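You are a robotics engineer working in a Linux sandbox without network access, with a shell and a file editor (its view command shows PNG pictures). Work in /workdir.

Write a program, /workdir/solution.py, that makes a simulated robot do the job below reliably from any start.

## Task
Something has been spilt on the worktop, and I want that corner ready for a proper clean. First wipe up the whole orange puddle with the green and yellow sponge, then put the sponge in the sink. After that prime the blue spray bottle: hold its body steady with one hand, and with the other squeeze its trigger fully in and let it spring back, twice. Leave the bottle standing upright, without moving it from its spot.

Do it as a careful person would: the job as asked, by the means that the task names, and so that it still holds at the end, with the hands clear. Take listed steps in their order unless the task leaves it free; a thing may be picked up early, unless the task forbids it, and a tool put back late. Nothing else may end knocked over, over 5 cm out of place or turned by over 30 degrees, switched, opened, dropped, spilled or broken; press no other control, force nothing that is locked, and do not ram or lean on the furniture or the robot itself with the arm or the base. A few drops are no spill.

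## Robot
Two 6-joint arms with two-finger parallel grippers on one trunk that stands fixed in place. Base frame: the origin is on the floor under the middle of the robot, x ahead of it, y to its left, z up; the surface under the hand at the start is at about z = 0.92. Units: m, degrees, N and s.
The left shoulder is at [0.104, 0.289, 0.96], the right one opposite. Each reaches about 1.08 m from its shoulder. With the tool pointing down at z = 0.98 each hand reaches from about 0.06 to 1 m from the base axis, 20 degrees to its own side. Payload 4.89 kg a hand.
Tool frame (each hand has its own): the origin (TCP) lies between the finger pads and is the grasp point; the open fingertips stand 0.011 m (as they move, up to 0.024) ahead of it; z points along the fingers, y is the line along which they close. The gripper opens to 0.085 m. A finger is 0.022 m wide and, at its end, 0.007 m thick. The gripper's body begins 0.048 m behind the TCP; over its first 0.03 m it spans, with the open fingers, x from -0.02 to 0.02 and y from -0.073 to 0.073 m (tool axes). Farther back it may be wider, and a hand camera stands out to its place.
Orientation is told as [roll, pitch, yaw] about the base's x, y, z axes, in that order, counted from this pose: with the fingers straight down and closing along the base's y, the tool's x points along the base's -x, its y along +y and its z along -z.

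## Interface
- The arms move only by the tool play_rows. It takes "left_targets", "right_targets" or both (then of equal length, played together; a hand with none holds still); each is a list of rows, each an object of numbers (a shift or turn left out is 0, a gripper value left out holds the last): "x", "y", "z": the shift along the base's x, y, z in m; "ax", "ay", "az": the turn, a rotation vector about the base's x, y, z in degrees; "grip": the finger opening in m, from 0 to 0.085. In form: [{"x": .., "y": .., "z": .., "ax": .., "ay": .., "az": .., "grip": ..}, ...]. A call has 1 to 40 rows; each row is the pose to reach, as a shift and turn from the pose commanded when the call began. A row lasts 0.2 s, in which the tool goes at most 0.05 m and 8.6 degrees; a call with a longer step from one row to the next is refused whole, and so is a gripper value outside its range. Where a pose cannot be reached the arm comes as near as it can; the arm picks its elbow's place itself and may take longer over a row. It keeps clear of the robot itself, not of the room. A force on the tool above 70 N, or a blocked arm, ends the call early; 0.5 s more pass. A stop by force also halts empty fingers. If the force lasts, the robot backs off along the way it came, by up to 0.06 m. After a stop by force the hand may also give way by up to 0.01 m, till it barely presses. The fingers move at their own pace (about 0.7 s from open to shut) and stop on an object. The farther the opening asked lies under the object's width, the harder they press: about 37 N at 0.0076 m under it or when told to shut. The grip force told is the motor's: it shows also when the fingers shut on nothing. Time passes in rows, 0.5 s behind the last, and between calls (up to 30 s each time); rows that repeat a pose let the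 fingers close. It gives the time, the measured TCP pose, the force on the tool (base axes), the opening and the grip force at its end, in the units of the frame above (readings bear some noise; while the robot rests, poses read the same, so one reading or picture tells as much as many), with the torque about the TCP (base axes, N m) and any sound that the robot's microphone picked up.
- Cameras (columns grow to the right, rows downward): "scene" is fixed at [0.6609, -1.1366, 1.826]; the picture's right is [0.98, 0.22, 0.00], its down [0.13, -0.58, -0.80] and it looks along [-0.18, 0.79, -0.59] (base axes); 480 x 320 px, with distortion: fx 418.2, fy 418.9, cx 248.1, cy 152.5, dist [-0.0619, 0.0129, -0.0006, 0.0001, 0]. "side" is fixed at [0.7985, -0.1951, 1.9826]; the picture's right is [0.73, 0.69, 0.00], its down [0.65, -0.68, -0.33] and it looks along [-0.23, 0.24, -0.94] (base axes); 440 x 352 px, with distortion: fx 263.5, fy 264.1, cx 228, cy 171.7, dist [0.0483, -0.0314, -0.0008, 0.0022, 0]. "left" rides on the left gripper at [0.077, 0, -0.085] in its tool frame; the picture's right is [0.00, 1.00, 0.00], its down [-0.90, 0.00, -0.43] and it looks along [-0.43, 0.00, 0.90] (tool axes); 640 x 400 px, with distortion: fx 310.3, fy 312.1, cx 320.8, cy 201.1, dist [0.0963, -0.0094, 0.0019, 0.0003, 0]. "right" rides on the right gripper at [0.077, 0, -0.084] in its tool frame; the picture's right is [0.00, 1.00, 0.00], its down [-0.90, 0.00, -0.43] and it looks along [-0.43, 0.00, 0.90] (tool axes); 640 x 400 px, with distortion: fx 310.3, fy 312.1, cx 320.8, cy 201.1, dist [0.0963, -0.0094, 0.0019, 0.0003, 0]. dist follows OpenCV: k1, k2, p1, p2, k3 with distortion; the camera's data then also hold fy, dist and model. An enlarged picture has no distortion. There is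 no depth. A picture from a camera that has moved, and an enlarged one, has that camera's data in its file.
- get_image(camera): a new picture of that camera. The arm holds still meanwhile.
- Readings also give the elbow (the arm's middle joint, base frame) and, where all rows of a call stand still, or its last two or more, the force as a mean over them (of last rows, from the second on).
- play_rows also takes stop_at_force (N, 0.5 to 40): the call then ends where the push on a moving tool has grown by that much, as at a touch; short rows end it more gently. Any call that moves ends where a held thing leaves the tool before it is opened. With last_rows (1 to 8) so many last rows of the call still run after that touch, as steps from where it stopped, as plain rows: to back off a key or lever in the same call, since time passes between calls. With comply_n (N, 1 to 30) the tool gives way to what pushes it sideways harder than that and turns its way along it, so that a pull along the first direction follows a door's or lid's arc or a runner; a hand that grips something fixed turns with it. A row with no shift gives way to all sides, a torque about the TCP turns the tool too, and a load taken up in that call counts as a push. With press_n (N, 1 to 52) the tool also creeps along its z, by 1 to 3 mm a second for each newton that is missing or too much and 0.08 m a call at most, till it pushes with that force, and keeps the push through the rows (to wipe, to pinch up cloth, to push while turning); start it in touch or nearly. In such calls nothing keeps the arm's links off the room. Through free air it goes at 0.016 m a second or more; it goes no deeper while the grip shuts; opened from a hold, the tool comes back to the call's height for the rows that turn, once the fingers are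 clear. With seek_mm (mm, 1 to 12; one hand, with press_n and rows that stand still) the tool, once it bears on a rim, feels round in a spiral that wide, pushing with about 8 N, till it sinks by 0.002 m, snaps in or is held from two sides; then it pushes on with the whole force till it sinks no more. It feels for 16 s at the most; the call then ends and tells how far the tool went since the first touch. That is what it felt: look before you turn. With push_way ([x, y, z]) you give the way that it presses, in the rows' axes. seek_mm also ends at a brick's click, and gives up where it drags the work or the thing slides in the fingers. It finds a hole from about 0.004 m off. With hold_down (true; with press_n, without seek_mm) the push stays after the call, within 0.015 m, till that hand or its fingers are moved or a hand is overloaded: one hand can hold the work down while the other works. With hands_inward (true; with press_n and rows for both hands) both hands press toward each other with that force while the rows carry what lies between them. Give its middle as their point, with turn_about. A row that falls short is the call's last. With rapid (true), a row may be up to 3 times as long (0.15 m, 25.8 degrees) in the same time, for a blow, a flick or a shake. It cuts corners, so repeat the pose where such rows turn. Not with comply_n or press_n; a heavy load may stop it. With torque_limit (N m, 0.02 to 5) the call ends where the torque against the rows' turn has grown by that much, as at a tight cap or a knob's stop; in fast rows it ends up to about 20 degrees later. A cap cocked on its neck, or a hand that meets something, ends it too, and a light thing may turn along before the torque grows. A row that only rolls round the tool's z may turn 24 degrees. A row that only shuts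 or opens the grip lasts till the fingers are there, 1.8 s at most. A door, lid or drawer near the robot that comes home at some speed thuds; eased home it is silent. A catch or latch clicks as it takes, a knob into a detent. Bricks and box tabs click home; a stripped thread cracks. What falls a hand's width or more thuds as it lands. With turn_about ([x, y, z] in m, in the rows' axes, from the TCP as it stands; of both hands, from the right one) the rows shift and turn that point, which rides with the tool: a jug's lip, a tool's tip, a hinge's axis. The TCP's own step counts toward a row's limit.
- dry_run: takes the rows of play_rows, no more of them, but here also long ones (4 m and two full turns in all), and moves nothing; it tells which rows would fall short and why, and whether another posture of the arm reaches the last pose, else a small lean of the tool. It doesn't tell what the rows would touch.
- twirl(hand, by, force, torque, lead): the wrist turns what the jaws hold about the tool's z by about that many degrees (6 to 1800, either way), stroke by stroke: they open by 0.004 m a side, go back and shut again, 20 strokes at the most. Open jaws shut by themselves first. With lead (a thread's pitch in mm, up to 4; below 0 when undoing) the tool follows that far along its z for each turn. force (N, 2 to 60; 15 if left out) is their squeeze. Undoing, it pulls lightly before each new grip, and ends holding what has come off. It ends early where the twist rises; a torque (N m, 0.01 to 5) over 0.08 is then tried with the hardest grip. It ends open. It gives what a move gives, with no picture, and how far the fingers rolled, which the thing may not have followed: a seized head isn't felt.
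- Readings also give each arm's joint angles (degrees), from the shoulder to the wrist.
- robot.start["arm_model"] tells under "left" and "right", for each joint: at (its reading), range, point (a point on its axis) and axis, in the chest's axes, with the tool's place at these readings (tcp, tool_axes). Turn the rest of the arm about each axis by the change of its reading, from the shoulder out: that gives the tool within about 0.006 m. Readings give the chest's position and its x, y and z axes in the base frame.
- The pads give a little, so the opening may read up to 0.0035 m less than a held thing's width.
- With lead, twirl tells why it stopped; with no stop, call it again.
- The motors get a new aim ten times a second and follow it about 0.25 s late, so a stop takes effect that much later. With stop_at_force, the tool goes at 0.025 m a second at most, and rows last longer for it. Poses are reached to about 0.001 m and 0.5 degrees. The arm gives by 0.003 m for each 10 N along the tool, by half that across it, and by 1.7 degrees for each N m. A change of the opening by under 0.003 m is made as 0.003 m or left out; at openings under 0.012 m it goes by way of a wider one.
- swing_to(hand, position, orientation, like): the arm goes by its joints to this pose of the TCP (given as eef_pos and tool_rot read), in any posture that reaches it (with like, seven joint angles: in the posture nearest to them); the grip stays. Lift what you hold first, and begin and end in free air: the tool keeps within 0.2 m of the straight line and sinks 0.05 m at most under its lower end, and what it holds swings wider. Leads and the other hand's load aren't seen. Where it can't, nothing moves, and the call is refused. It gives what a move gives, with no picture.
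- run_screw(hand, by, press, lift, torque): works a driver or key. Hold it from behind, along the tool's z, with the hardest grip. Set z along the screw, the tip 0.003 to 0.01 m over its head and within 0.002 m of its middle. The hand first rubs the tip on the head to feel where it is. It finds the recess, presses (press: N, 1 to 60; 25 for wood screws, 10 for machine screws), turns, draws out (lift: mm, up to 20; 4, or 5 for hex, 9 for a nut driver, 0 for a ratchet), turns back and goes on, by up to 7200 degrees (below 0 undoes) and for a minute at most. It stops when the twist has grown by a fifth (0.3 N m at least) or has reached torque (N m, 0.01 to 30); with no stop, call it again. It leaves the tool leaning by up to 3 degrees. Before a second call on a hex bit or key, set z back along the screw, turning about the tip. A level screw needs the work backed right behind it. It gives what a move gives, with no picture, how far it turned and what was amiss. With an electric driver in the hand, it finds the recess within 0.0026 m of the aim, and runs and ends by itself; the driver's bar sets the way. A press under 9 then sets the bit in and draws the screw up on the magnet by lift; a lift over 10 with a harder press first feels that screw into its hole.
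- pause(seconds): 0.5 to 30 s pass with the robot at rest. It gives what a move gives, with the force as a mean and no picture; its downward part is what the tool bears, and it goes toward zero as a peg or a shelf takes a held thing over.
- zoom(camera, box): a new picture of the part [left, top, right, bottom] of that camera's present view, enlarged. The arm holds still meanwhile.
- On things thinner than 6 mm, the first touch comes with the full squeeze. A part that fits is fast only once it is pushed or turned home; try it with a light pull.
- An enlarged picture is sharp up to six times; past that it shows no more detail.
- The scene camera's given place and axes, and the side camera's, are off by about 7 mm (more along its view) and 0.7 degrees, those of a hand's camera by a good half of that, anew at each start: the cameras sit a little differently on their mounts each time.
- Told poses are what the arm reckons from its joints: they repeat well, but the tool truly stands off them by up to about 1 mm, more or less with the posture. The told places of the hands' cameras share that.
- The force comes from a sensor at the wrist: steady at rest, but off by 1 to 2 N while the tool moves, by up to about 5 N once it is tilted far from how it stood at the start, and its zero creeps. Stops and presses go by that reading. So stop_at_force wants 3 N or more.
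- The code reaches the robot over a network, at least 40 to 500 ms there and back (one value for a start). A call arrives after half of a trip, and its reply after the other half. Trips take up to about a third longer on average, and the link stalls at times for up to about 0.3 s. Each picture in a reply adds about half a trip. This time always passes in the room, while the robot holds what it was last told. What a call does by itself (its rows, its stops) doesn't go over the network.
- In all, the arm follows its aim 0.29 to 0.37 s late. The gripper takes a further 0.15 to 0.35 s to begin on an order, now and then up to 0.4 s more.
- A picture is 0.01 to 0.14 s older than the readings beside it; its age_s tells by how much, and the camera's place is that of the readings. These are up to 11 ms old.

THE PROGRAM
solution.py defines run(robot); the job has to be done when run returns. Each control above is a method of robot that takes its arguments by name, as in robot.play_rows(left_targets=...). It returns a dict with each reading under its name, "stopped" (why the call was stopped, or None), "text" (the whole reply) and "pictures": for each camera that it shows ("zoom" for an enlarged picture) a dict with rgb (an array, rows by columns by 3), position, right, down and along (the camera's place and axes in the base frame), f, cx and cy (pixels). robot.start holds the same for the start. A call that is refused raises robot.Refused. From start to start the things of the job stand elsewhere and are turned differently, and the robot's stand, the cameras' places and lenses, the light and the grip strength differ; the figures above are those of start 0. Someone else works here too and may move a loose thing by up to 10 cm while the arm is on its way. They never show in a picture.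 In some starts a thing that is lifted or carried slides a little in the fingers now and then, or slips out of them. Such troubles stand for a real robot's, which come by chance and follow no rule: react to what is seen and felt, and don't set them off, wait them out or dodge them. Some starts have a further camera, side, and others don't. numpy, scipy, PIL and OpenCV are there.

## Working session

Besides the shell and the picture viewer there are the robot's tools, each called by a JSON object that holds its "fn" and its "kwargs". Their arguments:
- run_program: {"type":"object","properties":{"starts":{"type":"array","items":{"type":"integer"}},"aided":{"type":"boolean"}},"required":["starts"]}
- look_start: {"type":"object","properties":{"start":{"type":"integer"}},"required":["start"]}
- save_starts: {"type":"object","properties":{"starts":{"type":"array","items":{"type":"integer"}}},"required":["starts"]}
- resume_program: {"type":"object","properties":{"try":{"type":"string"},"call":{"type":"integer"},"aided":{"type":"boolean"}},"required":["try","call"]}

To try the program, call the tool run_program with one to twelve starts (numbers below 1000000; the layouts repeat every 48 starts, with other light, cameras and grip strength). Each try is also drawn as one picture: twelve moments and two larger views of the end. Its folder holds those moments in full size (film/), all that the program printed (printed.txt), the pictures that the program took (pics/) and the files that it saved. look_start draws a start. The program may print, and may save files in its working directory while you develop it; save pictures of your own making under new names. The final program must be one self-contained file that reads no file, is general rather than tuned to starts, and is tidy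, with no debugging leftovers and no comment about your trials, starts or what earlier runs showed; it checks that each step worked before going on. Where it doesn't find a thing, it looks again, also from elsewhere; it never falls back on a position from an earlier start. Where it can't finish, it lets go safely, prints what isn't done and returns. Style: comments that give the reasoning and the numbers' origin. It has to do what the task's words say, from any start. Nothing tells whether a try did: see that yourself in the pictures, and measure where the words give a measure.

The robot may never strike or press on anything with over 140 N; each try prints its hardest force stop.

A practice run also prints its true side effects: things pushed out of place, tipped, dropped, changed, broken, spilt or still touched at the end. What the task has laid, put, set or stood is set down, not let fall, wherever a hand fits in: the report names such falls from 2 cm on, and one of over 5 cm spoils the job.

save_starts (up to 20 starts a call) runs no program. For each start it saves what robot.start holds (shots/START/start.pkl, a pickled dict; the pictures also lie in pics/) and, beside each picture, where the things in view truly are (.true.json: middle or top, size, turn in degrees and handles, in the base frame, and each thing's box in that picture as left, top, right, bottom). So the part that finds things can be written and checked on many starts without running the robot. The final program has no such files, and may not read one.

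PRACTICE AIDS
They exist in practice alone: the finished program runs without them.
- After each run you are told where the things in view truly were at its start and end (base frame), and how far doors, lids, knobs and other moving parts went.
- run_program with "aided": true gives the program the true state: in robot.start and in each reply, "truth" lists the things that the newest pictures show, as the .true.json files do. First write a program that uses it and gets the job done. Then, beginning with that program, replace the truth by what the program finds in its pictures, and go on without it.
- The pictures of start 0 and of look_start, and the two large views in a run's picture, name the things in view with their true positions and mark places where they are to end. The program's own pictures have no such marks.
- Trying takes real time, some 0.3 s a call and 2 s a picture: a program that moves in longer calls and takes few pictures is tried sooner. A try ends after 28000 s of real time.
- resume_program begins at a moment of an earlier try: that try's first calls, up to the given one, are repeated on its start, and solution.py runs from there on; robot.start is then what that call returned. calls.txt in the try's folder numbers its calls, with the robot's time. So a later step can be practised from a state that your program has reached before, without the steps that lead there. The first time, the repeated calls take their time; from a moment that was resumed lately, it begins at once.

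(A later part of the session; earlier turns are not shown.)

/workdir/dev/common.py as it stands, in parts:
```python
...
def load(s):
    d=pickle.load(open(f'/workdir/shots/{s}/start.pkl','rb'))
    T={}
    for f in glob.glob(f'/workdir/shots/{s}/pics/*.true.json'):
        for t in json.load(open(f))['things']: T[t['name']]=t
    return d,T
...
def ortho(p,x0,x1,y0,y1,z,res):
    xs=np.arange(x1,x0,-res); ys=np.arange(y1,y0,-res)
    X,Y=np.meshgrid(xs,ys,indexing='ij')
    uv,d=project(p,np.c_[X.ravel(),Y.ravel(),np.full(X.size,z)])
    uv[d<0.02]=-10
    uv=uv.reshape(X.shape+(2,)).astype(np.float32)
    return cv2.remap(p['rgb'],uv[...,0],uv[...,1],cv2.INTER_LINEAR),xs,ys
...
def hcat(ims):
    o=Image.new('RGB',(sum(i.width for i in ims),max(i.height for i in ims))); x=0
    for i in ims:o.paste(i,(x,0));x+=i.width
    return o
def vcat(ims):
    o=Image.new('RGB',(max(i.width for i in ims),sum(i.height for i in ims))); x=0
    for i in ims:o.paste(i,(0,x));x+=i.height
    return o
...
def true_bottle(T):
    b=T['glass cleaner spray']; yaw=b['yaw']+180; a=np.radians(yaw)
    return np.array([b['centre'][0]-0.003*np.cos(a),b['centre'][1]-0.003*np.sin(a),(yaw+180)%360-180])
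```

{"fn": "run_program", "kwargs": {"starts": [52837,105638,158440,211241,264042,316843,369646,422400,475223,528027,580828,633616]}}

```text
start 52837: the program ran to its end; ended at 183 s after 90 calls; force stops 0; side effects: none; picture: runs/023_start52837/film.png
truly, at the start (base frame, m): sponge middle [0.397, 0.18, 0.936]; sink top [0.614, -0.203, 0.736], turned -90.0 degrees; glass cleaner spray middle [0.6, 0.15, 1.055], turned 21.0 degrees; glass cleaner spray trigger middle [0.565, 0.137, 1.145], turned to -0.0 degrees (shut 0.0, open 20.0); deodorant can button middle [0.844, 0.672, 1.134], slid to -0.0 (shut 0.0, open 0.003); cotton bud box lid middle [0.768, 0.738, 0.981], turned to -0.0 degrees (shut 0.0, open 110.0); deodorant can middle [0.844, 0.672, 1.025], turned -40.0 degrees; cotton bud box middle [0.768, 0.738, 0.948], turned -86.0 degrees; air freshener can button middle [0.895, 0.669, 1.034], slid to -0.0 (shut 0.0, open 0.003); wire basket middle [0.815, 0.728, 0.943], turned -90.0 degrees; china duck middle [0.82, 0.111, 0.985], turned -50.0 degrees; nail brush middle [0.827, 0.101, 0.966], turned -50.0 degrees; tap lever middle [0.841, -0.179, 1.011], turned to -0.0 degrees (shut 0.0, open 28.0); tap spout middle [0.841, -0.246, 1.143], turned to 0.0 degrees (shut 0.0, open -70.0); air freshener can middle [0.895, 0.669, 0.975], turned -40.0 degrees
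truly, at the end (base frame, m): sponge middle [0.655, -0.244, 0.752]; sink top [0.614, -0.203, 0.736], turned -90.0 degrees; glass cleaner spray middle [0.599, 0.149, 1.055], turned 21.0 degrees; glass cleaner spray trigger middle [0.564, 0.136, 1.145], turned to -0.0 degrees (shut 0.0, open 20.0); tap spout middle [0.841, -0.246, 1.143], turned to 0.0 degrees (shut 0.0, open -70.0)
truly, parts that move: glass cleaner spray trigger turns from 0 (shut) to 20 (open) degrees: -0 at the start, -0 to 20 on the way, -0 at the end; deodorant can button slides from 0 (shut) to 3 (open) mm: -0 at the start, -0 to -0 on the way, -0 at the end; cotton bud box lid turns from 0 (shut) to 110 (open) degrees: -0 at the start, -0 to -0 on the way, -0 at the end; air freshener can button slides from 0 (shut) to 3 (open) mm: -0 at the start, -0 to -0 on the way, -0 at the end; tap lever turns from 0 (shut) to 28 (open) degrees: -0 at the start, -0 to -0 on the way, -0 at the end; tap spout turns from 0 (shut) to -70 (open) degrees: 0 at the start, 0 to 0 on the way, 0 at the end; corner cupboard door turns from 0 (shut) to 88 (open) degrees: 0 at the start, 0 to 0 on the way, 0 at the end; sink cupboard door turns from 0 (shut) to 100 (open) degrees: 0 at the start, 0 to 0 on the way, 0 at the end
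All done.

start 105638: the program ran to its end; ended at 175 s after 89 calls; force stops 0; side effects: none; picture: runs/023_start105638/film.png
truly, at the start (base frame, m): sponge middle [0.509, 0.255, 0.936]; sink top [0.614, -0.202, 0.736], turned -90.0 degrees; glass cleaner spray middle [0.712, 0.391, 1.055], turned -47.0 degrees; glass cleaner spray trigger middle [0.687, 0.418, 1.145], turned to -0.0 degrees (shut 0.0, open 20.0); deodorant can button middle [0.844, 0.672, 1.134], slid to -0.0 (shut 0.0, open 0.003); cotton bud box lid middle [0.768, 0.738, 0.981], turned to -0.0 degrees (shut 0.0, open 110.0)
truly, at the end (base frame, m): sponge middle [0.65, -0.203, 0.752]; sink top [0.614, -0.202, 0.736], turned -90.0 degrees; glass cleaner spray middle [0.712, 0.391, 1.055], turned -46.0 degrees; glass cleaner spray trigger middle [0.686, 0.418, 1.145], turned to -0.0 degrees (shut 0.0, open 20.0); tap spout middle [0.841, -0.246, 1.143], turned to 0.0 degrees (shut 0.0, open -70.0)
truly, parts that move: glass cleaner spray trigger turns from 0 (shut) to 20 (open) degrees: -0 at the start, -0 to 20 on the way, -0 at the end; deodorant can button slides from 0 (shut) to 3 (open) mm: -0 at the start, -0 to -0 on the way, -0 at the end; cotton bud box lid turns from 0 (shut) to 110 (open) degrees: -0 at the start, -0 to -0 on the way, -0 at the end; tap spout turns from 0 (shut) to -70 (open) degrees: 0 at the start, 0 to 0 on the way, 0 at the end; hand soap bottle pump slides from 0 (shut) to 13 (open) mm: -0 at the start, -0 to -0 on the way, -0 at the end; tap lever turns from 0 (shut) to 28 (open) degrees: -0 at the start, -0 to -0 on the way, -0 at the end; air freshener can button slides from 0 (shut) to 3 (open) mm: -0 at the start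, -0 to -0 on the way, -0 at the end
All done.

start 158440: the program ran to its end; ended at 226 s after 96 calls; force stops 0; side effects: none; picture: runs/023_start158440/film.png
truly, at the start (base frame, m): sponge middle [0.436, 0.277, 0.936]; sink top [0.614, -0.153, 0.736], turned -90.0 degrees; glass cleaner spray middle [0.617, 0.438, 1.055], turned -45.0 degrees; glass cleaner spray trigger middle [0.591, 0.464, 1.145], turned to -0.0 degrees (shut 0.0, open 20.0); deodorant can button middle [0.844, 0.722, 1.134], slid to -0.0 (shut 0.0, open 0.003)
truly, at the end (base frame, m): sponge middle [0.609, -0.158, 0.752]; sink top [0.614, -0.153, 0.736], turned -90.0 degrees; glass cleaner spray middle [0.617, 0.437, 1.055], turned -44.0 degrees; glass cleaner spray trigger middle [0.59, 0.463, 1.145], turned to -0.0 degrees (shut 0.0, open 20.0); tap spout middle [0.841, -0.196, 1.143], turned to 0.0 degrees (shut 0.0, open -70.0)
truly, parts that move: glass cleaner spray trigger turns from 0 (shut) to 20 (open) degrees: -0 at the start, -0 to 20 on the way, -0 at the end; deodorant can button slides from 0 (shut) to 3 (open) mm: -0 at the start, -0 to -0 on the way, -0 at the end; tap spout turns from 0 (shut) to -70 (open) degrees: 0 at the start, 0 to 0 on the way, 0 at the end; cotton bud box lid turns from 0 (shut) to 110 (open) degrees: -0 at the start, -0 to -0 on the way, -0 at the end; air freshener can button slides from 0 (shut) to 3 (open) mm: -0 at the start, -0 to -0 on the way, -0 at the end; tap lever turns from 0 (shut) to 28 (open) degrees: -0 at the start, -0 to -0 on the way, -0 at the end; hand soap bottle pump slides from 0 (shut) to 13 (open) mm: -0 at the start, -0 to -0 on the way, -0 at the end
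All done.

start 211241: the program ran to its end; ended at 182 s after 89 calls; force stops 0; side effects: none; picture: runs/023_start211241/film.png
truly, at the start (base frame, m): sponge middle [0.369, 0.213, 0.936]; sink top [0.614, -0.203, 0.736], turned -90.0 degrees; glass cleaner spray middle [0.495, 0.249, 1.055], turned -137.0 degrees; glass cleaner spray trigger middle [0.521, 0.274, 1.145], turned to -0.0 degrees (shut 0.0, open 20.0); tap spout middle [0.841, -0.246, 1.143], turned to 0.0 degrees (shut 0.0, open -70.0); tap lever middle [0.841, -0.179, 1.011], turned to -0.0 degrees (shut 0.0, open 28.0); deodorant can button middle [0.844, 0.672, 1.134], slid to -0.0 (shut 0.0, open 0.003)
truly, at the end (base frame, m): sponge middle [0.614, -0.284, 0.752]; sink top [0.614, -0.203, 0.736], turned -90.0 degrees; glass cleaner spray middle [0.496, 0.249, 1.055], turned -136.0 degrees; glass cleaner spray trigger middle [0.522, 0.274, 1.145], turned to -0.0 degrees (shut 0.0, open 20.0); tap spout middle [0.841, -0.246, 1.143], turned to 0.0 degrees (shut 0.0, open -70.0)
truly, parts that move: glass cleaner spray trigger turns from 0 (shut) to 20 (open) degrees: -0 at the start, -0 to 20 on the way, -0 at the end; tap spout turns from 0 (shut) to -70 (open) degrees: 0 at the start, 0 to 0 on the way, 0 at the end; tap lever turns from 0 (shut) to 28 (open) degrees: -0 at the start, -0 to -0 on the way, -0 at the end; deodorant can button slides from 0 (shut) to 3 (open) mm: -0 at the start, -0 to -0 on the way, -0 at the end; cotton bud box lid turns from 0 (shut) to 110 (open) degrees: -0 at the start, -0 to -0 on the way, -0 at the end; corner cupboard door turns from 0 (shut) to 88 (open) degrees: 0 at the start, 0 to 0 on the way, 0 at the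 end; air freshener can button slides from 0 (shut) to 3 (open) mm: -0 at the start, -0 to -0 on the way, -0 at the end; hand soap bottle pump slides from 0 (shut) to 13 (open) mm: -0 at the start, -0 to -0 on the way, -0 at the end
All done.

start 264042: the program ran to its end; ended at 223 s after 95 calls; force stops 0; side effects: none; picture: runs/023_start264042/film.png
truly, at the start (base frame, m): sponge middle [0.437, 0.228, 0.936]; sink top [0.614, -0.202, 0.736], turned -90.0 degrees; glass cleaner spray middle [0.65, 0.288, 1.055], turned 46.0 degrees; glass cleaner spray trigger middle [0.625, 0.262, 1.145], turned to -0.0 degrees (shut 0.0, open 20.0); deodorant can button middle [0.844, 0.672, 1.134], slid to -0.0 (shut 0.0, open 0.003); deodorant can middle [0.844, 0.672, 1.025], turned -40.0 degrees; cotton bud box lid middle [0.768, 0.738, 0.981], turned to -0.0 degrees (shut 0.0, open 110.0); cotton bud box middle [0.768, 0.738, 0.948], turned -86.0 degrees
truly, at the end (base frame, m): sponge middle [0.65, -0.202, 0.752]; sink top [0.614, -0.202, 0.736], turned -90.0 degrees; glass cleaner spray middle [0.651, 0.287, 1.055], turned 46.0 degrees; glass cleaner spray trigger middle [0.625, 0.261, 1.145], turned to -0.0 degrees (shut 0.0, open 20.0); tap spout middle [0.841, -0.246, 1.143], turned to 0.0 degrees (shut 0.0, open -70.0)
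truly, parts that move: glass cleaner spray trigger turns from 0 (shut) to 20 (open) degrees: -0 at the start, -0 to 20 on the way, -0 at the end; deodorant can button slides from 0 (shut) to 3 (open) mm: -0 at the start, -0 to -0 on the way, -0 at the end; cotton bud box lid turns from 0 (shut) to 110 (open) degrees: -0 at the start, -0 to -0 on the way, -0 at the end; tap spout turns from 0 (shut) to -70 (open) degrees: 0 at the start, 0 to 0 on the way, 0 at the end; air freshener can button slides from 0 (shut) to 3 (open) mm: -0 at the start, -0 to -0 on the way, -0 at the end; tap lever turns from 0 (shut) to 28 (open) degrees: -0 at the start, -0 to -0 on the way, -0 at the end; hand soap bottle pump slides from 0 (shut) to 13 (open) mm: -0 at the start, -0 to -0 on the way, -0 at the end
All done.

start 316843: the program ran to its end; ended at 217 s after 95 calls; force stops 0; side effects: none; picture: runs/023_start316843/film.png
truly, at the start (base frame, m): sponge middle [0.408, 0.15, 0.936]; sink top [0.664, -0.153, 0.736], turned -90.0 degrees; glass cleaner spray middle [0.628, 0.505, 1.055], turned 74.0 degrees; glass cleaner spray trigger middle [0.618, 0.47, 1.145], turned to -0.0 degrees (shut 0.0, open 20.0)
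truly, at the end (base frame, m): sponge middle [0.706, -0.15, 0.752]; sink top [0.664, -0.153, 0.736], turned -90.0 degrees; glass cleaner spray middle [0.629, 0.505, 1.055], turned 74.0 degrees; glass cleaner spray trigger middle [0.618, 0.47, 1.145], turned to -0.0 degrees (shut 0.0, open 20.0); tap spout middle [0.891, -0.196, 1.143], turned to 0.0 degrees (shut 0.0, open -70.0)
truly, parts that move: glass cleaner spray trigger turns from 0 (shut) to 20 (open) degrees: -0 at the start, -0 to 20 on the way, -0 at the end; tap spout turns from 0 (shut) to -70 (open) degrees: 0 at the start, 0 to 0 on the way, 0 at the end; corner cupboard door turns from 0 (shut) to 88 (open) degrees: 0 at the start, 0 to 0 on the way, 0 at the end; cotton bud box lid turns from 0 (shut) to 110 (open) degrees: -0 at the start, -0 to -0 on the way, -0 at the end; hand soap bottle pump slides from 0 (shut) to 13 (open) mm: -0 at the start, -0 to -0 on the way, -0 at the end; tap lever turns from 0 (shut) to 28 (open) degrees: -0 at the start, -0 to -0 on the way, -0 at the end; sink cupboard door turns from 0 (shut) to 100 (open) degrees: 0 at the start, 0 to 0 on the way, 0 at the end; deodorant can button slides from 0 (shut) to 3 (open) mm: -0 at the start, -0 to -0 on the way, -0 at the end
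All done.

start 369646: the program ran to its end; ended at 198 s after 89 calls; force stops 0; side effects: none; picture: runs/023_start369646/film.png
truly, at the start (base frame, m): sponge middle [0.477, 0.223, 0.936]; sink top [0.664, -0.153, 0.736], turned -90.0 degrees; glass cleaner spray middle [0.722, 0.38, 1.055], turned -25.0 degrees; glass cleaner spray trigger middle [0.689, 0.396, 1.145], turned to -0.0 degrees (shut 0.0, open 20.0)
truly, at the end (base frame, m): sponge middle [0.667, -0.151, 0.752]; sink top [0.664, -0.153, 0.736], turned -90.0 degrees; glass cleaner spray middle [0.721, 0.378, 1.055], turned -24.0 degrees; glass cleaner spray trigger middle [0.688, 0.393, 1.145], turned to -0.0 degrees (shut 0.0, open 20.0); tap spout middle [0.891, -0.196, 1.143], turned to 0.0 degrees (shut 0.0, open -70.0)
truly, parts that move: glass cleaner spray trigger turns from 0 (shut) to 20 (open) degrees: -0 at the start, -0 to 20 on the way, -0 at the end; tap spout turns from 0 (shut) to -70 (open) degrees: 0 at the start, 0 to 0 on the way, 0 at the end; cotton bud box lid turns from 0 (shut) to 110 (open) degrees: -0 at the start, -0 to -0 on the way, -0 at the end; deodorant can button slides from 0 (shut) to 3 (open) mm: -0 at the start, -0 to -0 on the way, -0 at the end; air freshener can button slides from 0 (shut) to 3 (open) mm: -0 at the start, -0 to -0 on the way, -0 at the end; tap lever turns from 0 (shut) to 28 (open) degrees: -0 at the start, -0 to -0 on the way, -0 at the end; hand soap bottle pump slides from 0 (shut) to 13 (open) mm: -0 at the start, -0 to -0 on the way, -0 at the end
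All done.

start 422400: the program ran to its end; ended at 237 s after 95 calls; force stops 0; side effects: none; picture: runs/023_start422400/film.png
truly, at the start (base frame, m): sponge middle [0.408, 0.108, 0.936]; sink top [0.614, -0.253, 0.736], turned -90.0 degrees; glass cleaner spray middle [0.541, 0.221, 1.055], turned -3.0 degrees; glass cleaner spray trigger middle [0.504, 0.223, 1.145], turned to -0.0 degrees (shut 0.0, open 20.0)
truly, at the end (base frame, m): sponge middle [0.652, -0.255, 0.752]; sink top [0.614, -0.253, 0.736], turned -90.0 degrees; glass cleaner spray middle [0.54, 0.219, 1.055], turned -3.0 degrees; glass cleaner spray trigger middle [0.504, 0.221, 1.145], turned to -0.0 degrees (shut 0.0, open 20.0); tap spout middle [0.841, -0.296, 1.143], turned to 0.0 degrees (shut 0.0, open -70.0)
truly, parts that move: glass cleaner spray trigger turns from 0 (shut) to 20 (open) degrees: -0 at the start, -0 to 20 on the way, -0 at the end; tap spout turns from 0 (shut) to -70 (open) degrees: 0 at the start, 0 to 0 on the way, 0 at the end; corner cupboard door turns from 0 (shut) to 88 (open) degrees: 0 at the start, 0 to 0 on the way, 0 at the end; cotton bud box lid turns from 0 (shut) to 110 (open) degrees: -0 at the start, -0 to -0 on the way, -0 at the end; deodorant can button slides from 0 (shut) to 3 (open) mm: -0 at the start, -0 to -0 on the way, -0 at the end; air freshener can button slides from 0 (shut) to 3 (open) mm: -0 at the start, -0 to -0 on the way, -0 at the end; tap lever turns from 0 (shut) to 28 (open) degrees: -0 at the start, -0 to -0 on the way, -0 at the end; hand soap bottle pump slides from 0 (shut) to 13 (open) mm: -0 at the start, -0 to -0 on the way, -0 at the end
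All done.

start 475223: the program ran to its end; ended at 250 s after 105 calls; force stops 0; side effects: none; picture: runs/023_start475223/film.png
truly, at the start (base frame, m): sponge middle [0.467, 0.098, 0.936]; sink top [0.614, -0.252, 0.736], turned -90.0 degrees; glass cleaner spray middle [0.605, 0.061, 1.055], turned -130.0 degrees; glass cleaner spray trigger middle [0.628, 0.089, 1.145], turned to -0.0 degrees (shut 0.0, open 20.0); tap spout middle [0.841, -0.296, 1.143], turned to 0.0 degrees (shut 0.0, open -70.0); tap lever middle [0.841, -0.229, 1.011], turned to -0.0 degrees (shut 0.0, open 28.0); nail brush middle [0.827, 0.052, 0.966], turned -50.0 degrees; china duck middle [0.82, 0.061, 0.985], turned -50.0 degrees; soap bar middle [0.873, -0.071, 0.937], turned -26.0 degrees; soap saucer middle [0.876, -0.072, 0.929], turned -90.0 degrees; sink plug middle [0.494, -0.233, 0.75], turned -90.0 degrees
truly, at the end (base frame, m): sponge middle [0.614, -0.252, 0.752]; sink top [0.614, -0.252, 0.736], turned -90.0 degrees; glass cleaner spray middle [0.607, 0.061, 1.055], turned -130.0 degrees; glass cleaner spray trigger middle [0.631, 0.089, 1.145], turned to -0.0 degrees (shut 0.0, open 20.0); tap spout middle [0.841, -0.296, 1.143], turned to 0.0 degrees (shut 0.0, open -70.0)
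truly, parts that move: glass cleaner spray trigger turns from 0 (shut) to 20 (open) degrees: -0 at the start, -0 to 20 on the way, -0 at the end; tap spout turns from 0 (shut) to -70 (open) degrees: 0 at the start, 0 to 0 on the way, 0 at the end; tap lever turns from 0 (shut) to 28 (open) degrees: -0 at the start, -0 to -0 on the way, -0 at the end; hand soap bottle pump slides from 0 (shut) to 13 (open) mm: -0 at the start, -0 to -0 on the way, -0 at the end; cotton bud box lid turns from 0 (shut) to 110 (open) degrees: -0 at the start, -0 to -0 on the way, -0 at the end; deodorant can button slides from 0 (shut) to 3 (open) mm: -0 at the start, -0 to -0 on the way, -0 at the end; air freshener can button slides from 0 (shut) to 3 (open) mm: -0 at the start, -0 to -0 on the way, -0 at the end
All done.

start 528027: the program ran to its end; ended at 201 s after 89 calls; force stops 0; side effects: none; picture: runs/023_start528027/film.png
truly, at the start (base frame, m): sponge middle [0.59, 0.098, 0.936]; sink top [0.564, -0.202, 0.736], turned -90.0 degrees; glass cleaner spray middle [0.674, 0.34, 1.055], turned -158.0 degrees; glass cleaner spray trigger middle [0.708, 0.354, 1.145], turned to -0.0 degrees (shut 0.0, open 20.0); deodorant can button middle [0.794, 0.672, 1.134], slid to -0.0 (shut 0.0, open 0.003); deodorant can middle [0.794, 0.672, 1.025], turned -40.0 degrees; cotton bud box lid middle [0.718, 0.738, 0.981], turned to -0.0 degrees (shut 0.0, open 110.0); cotton bud box middle [0.718, 0.738, 0.948], turned -86.0 degrees; air freshener can button middle [0.845, 0.669, 1.034], slid to -0.0 (shut 0.0, open 0.003)
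truly, at the end (base frame, m): sponge middle [0.599, -0.207, 0.752]; sink top [0.564, -0.202, 0.736], turned -90.0 degrees; glass cleaner spray middle [0.676, 0.34, 1.055], turned -158.0 degrees; glass cleaner spray trigger middle [0.71, 0.354, 1.145], turned to -0.0 degrees (shut 0.0, open 20.0); tap spout middle [0.791, -0.246, 1.143], turned to 0.0 degrees (shut 0.0, open -70.0)
truly, parts that move: glass cleaner spray trigger turns from 0 (shut) to 20 (open) degrees: -0 at the start, -0 to 20 on the way, -0 at the end; deodorant can button slides from 0 (shut) to 3 (open) mm: -0 at the start, -0 to -0 on the way, -0 at the end; cotton bud box lid turns from 0 (shut) to 110 (open) degrees: -0 at the start, -0 to -0 on the way, -0 at the end; air freshener can button slides from 0 (shut) to 3 (open) mm: -0 at the start, -0 to -0 on the way, -0 at the end; tap spout turns from 0 (shut) to -70 (open) degrees: 0 at the start, 0 to 0 on the way, 0 at the end; hand soap bottle pump slides from 0 (shut) to 13 (open) mm: -0 at the start, -0 to -0 on the way, -0 at the end; tap lever turns from 0 (shut) to 28 (open) degrees: -0 at the start, -0 to -0 on the way, -0 at the end
All done.

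start 580828: the program ran to its end; ended at 181 s after 89 calls; force stops 0; side effects: none; picture: runs/023_start580828/film.png
truly, at the start (base frame, m): sponge middle [0.457, 0.16, 0.936]; sink top [0.614, -0.153, 0.736], turned -90.0 degrees; glass cleaner spray middle [0.674, 0.4, 1.055], turned -131.0 degrees; glass cleaner spray trigger middle [0.698, 0.427, 1.145], turned to -0.0 degrees (shut 0.0, open 20.0); deodorant can button middle [0.844, 0.722, 1.134], slid to -0.0 (shut 0.0, open 0.003)
truly, at the end (base frame, m): sponge middle [0.608, -0.152, 0.752]; sink top [0.614, -0.153, 0.736], turned -90.0 degrees; glass cleaner spray middle [0.673, 0.402, 1.055], turned -131.0 degrees; glass cleaner spray trigger middle [0.697, 0.429, 1.145], turned to -0.0 degrees (shut 0.0, open 20.0); tap spout middle [0.841, -0.196, 1.143], turned to 0.0 degrees (shut 0.0, open -70.0)
truly, parts that move: glass cleaner spray trigger turns from 0 (shut) to 20 (open) degrees: -0 at the start, -0 to 20 on the way, -0 at the end; deodorant can button slides from 0 (shut) to 3 (open) mm: -0 at the start, -0 to -0 on the way, -0 at the end; tap spout turns from 0 (shut) to -70 (open) degrees: 0 at the start, 0 to 0 on the way, 0 at the end; cotton bud box lid turns from 0 (shut) to 110 (open) degrees: -0 at the start, -0 to -0 on the way, -0 at the end; hand soap bottle pump slides from 0 (shut) to 13 (open) mm: -0 at the start, -0 to -0 on the way, -0 at the end; tap lever turns from 0 (shut) to 28 (open) degrees: -0 at the start, -0 to -0 on the way, -0 at the end; air freshener can button slides from 0 (shut) to 3 (open) mm: -0 at the start, -0 to -0 on the way, -0 at the end
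All done.

start 633616: the program ran to its end; ended at 175 s after 89 calls; force stops 0; side effects: none; picture: runs/023_start633616/film.png
truly, at the start (base frame, m): sponge middle [0.403, 0.087, 0.936]; sink top [0.564, -0.253, 0.736], turned -90.0 degrees; glass cleaner spray middle [0.651, 0.37, 1.055], turned 178.0 degrees; glass cleaner spray trigger middle [0.687, 0.369, 1.145], turned to -0.0 degrees (shut 0.0, open 20.0); deodorant can button middle [0.794, 0.622, 1.134], slid to -0.0 (shut 0.0, open 0.003); deodorant can middle [0.794, 0.622, 1.025], turned -40.0 degrees; cotton bud box lid middle [0.718, 0.688, 0.981], turned to -0.0 degrees (shut 0.0, open 110.0); air freshener can button middle [0.845, 0.619, 1.034], slid to -0.0 (shut 0.0, open 0.003); cotton bud box middle [0.718, 0.688, 0.948], turned -86.0 degrees; air freshener can middle [0.845, 0.619, 0.975], turned -40.0 degrees; wire basket middle [0.765, 0.678, 0.943], turned -90.0 degrees; hand soap bottle pump middle [0.852, 0.123, 1.084], slid to -0.0 (shut 0.0, open 0.013)
truly, at the end (base frame, m): sponge middle [0.607, -0.255, 0.752]; sink top [0.564, -0.253, 0.736], turned -90.0 degrees; glass cleaner spray middle [0.651, 0.37, 1.055], turned 178.0 degrees; glass cleaner spray trigger middle [0.688, 0.369, 1.145], turned to -0.0 degrees (shut 0.0, open 20.0); tap spout middle [0.791, -0.296, 1.143], turned to 0.0 degrees (shut 0.0, open -70.0)
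truly, parts that move: glass cleaner spray trigger turns from 0 (shut) to 20 (open) degrees: -0 at the start, -0 to 20 on the way, -0 at the end; deodorant can button slides from 0 (shut) to 3 (open) mm: -0 at the start, -0 to -0 on the way, -0 at the end; cotton bud box lid turns from 0 (shut) to 110 (open) degrees: -0 at the start, -0 to -0 on the way, -0 at the end; air freshener can button slides from 0 (shut) to 3 (open) mm: -0 at the start, -0 to -0 on the way, -0 at the end; hand soap bottle pump slides from 0 (shut) to 13 (open) mm: -0 at the start, -0 to -0 on the way, -0 at the end; tap spout turns from 0 (shut) to -70 (open) degrees: 0 at the start, 0 to 0 on the way, 0 at the end; corner cupboard door turns from 0 (shut) to 88 (open) degrees: 0 at the start, 0 to 0 on the way, 0 at the end; tap lever turns from 0 (shut) to 28 (open) degrees: -0 at the start, -0 to -0 on the way, -0 at the end
All done.
```

```bash
cd /workdir/dev && ls ../runs/023_start52837/pics | tail -6; head -c 400 ../runs/023_start52837/pics/$(ls ../runs/023_start52837/pics | grep json | tail -1); cat > t37.py <<'E'
from common import *
import sys
cols=[]
for d in sorted(glob.glob('/workdir/runs/%s_*'%sys.argv[1]),key=lambda d:int(d.split('start')[1])):
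    n=int(d.split('start')[1]); _,T=load(n%48); sink=np.array(T['sink']['top'][:2]); c=sink+(-0.161,0.634); S=[]
    for f in sorted(glob.glob(d+'/pics/*.png')):
        p={k:np.array(v) if isinstance(v,list) else v for k,v in json.load(open(f[:-4]+'.json')).items()}; p['file']=f; p['cam']=f[:-4].split('_')[-1]; S.append(p)
    def rgb(p): p['rgb']=np.array(Image.open(p['file']).convert('RGB')); return p
    def show(a): return Image.fromarray((255*(a/255.)**0.65).astype(np.uint8)).resize((130,130))
    H=[p for p in S if p['cam']=='left' and p['position'][2]>1.40 and abs(p['position'][1]-sink[1]-0.66)<0.03 and abs(p['position'][0]-sink[0]+0.21)<0.05]
    col=[show(ortho(rgb(p),c[0]-0.09,c[0]+0.09,c[1]-0.09,c[1]+0.09,0.92,0.001)[0]) for p in (H[0],H[-1])]
    b=true_bottle(T); neck=np.r_[b[:2],1.13]
    N=[p for p in S if p['cam'] in('left','right') and np.linalg.norm(p['position']-neck)<0.135]
    col+=[show(rgb(p)['rgb'][110:400,130:510]) for p in N]
    ImageDraw.Draw(col[0]).text((2,2),str(n),fill='blue'); cols.append(vcat(col))
hcat(cols).save('a.png')
E
OMP_NUM_THREADS=1 python3 t37.py 023
```

```text
103_left.json
103_left.png
108_left.json
108_left.png
109_right.json
109_right.png
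{"position": [0.3739, 0.073, 1.0163], "right": [-0.3224, 0.9466, -0.0046], "down": [-0.0312, -0.0056, 0.9995], "along": [0.9461, 0.3224, 0.0313], "f": 310.3, "cx": 320.8, "cy": 201.1, "fy": 312.1, "dist": [0.0963, -0.0094, 0.0019, 0.0003, 0], "model": "radial", "age_s": 0.023}
```

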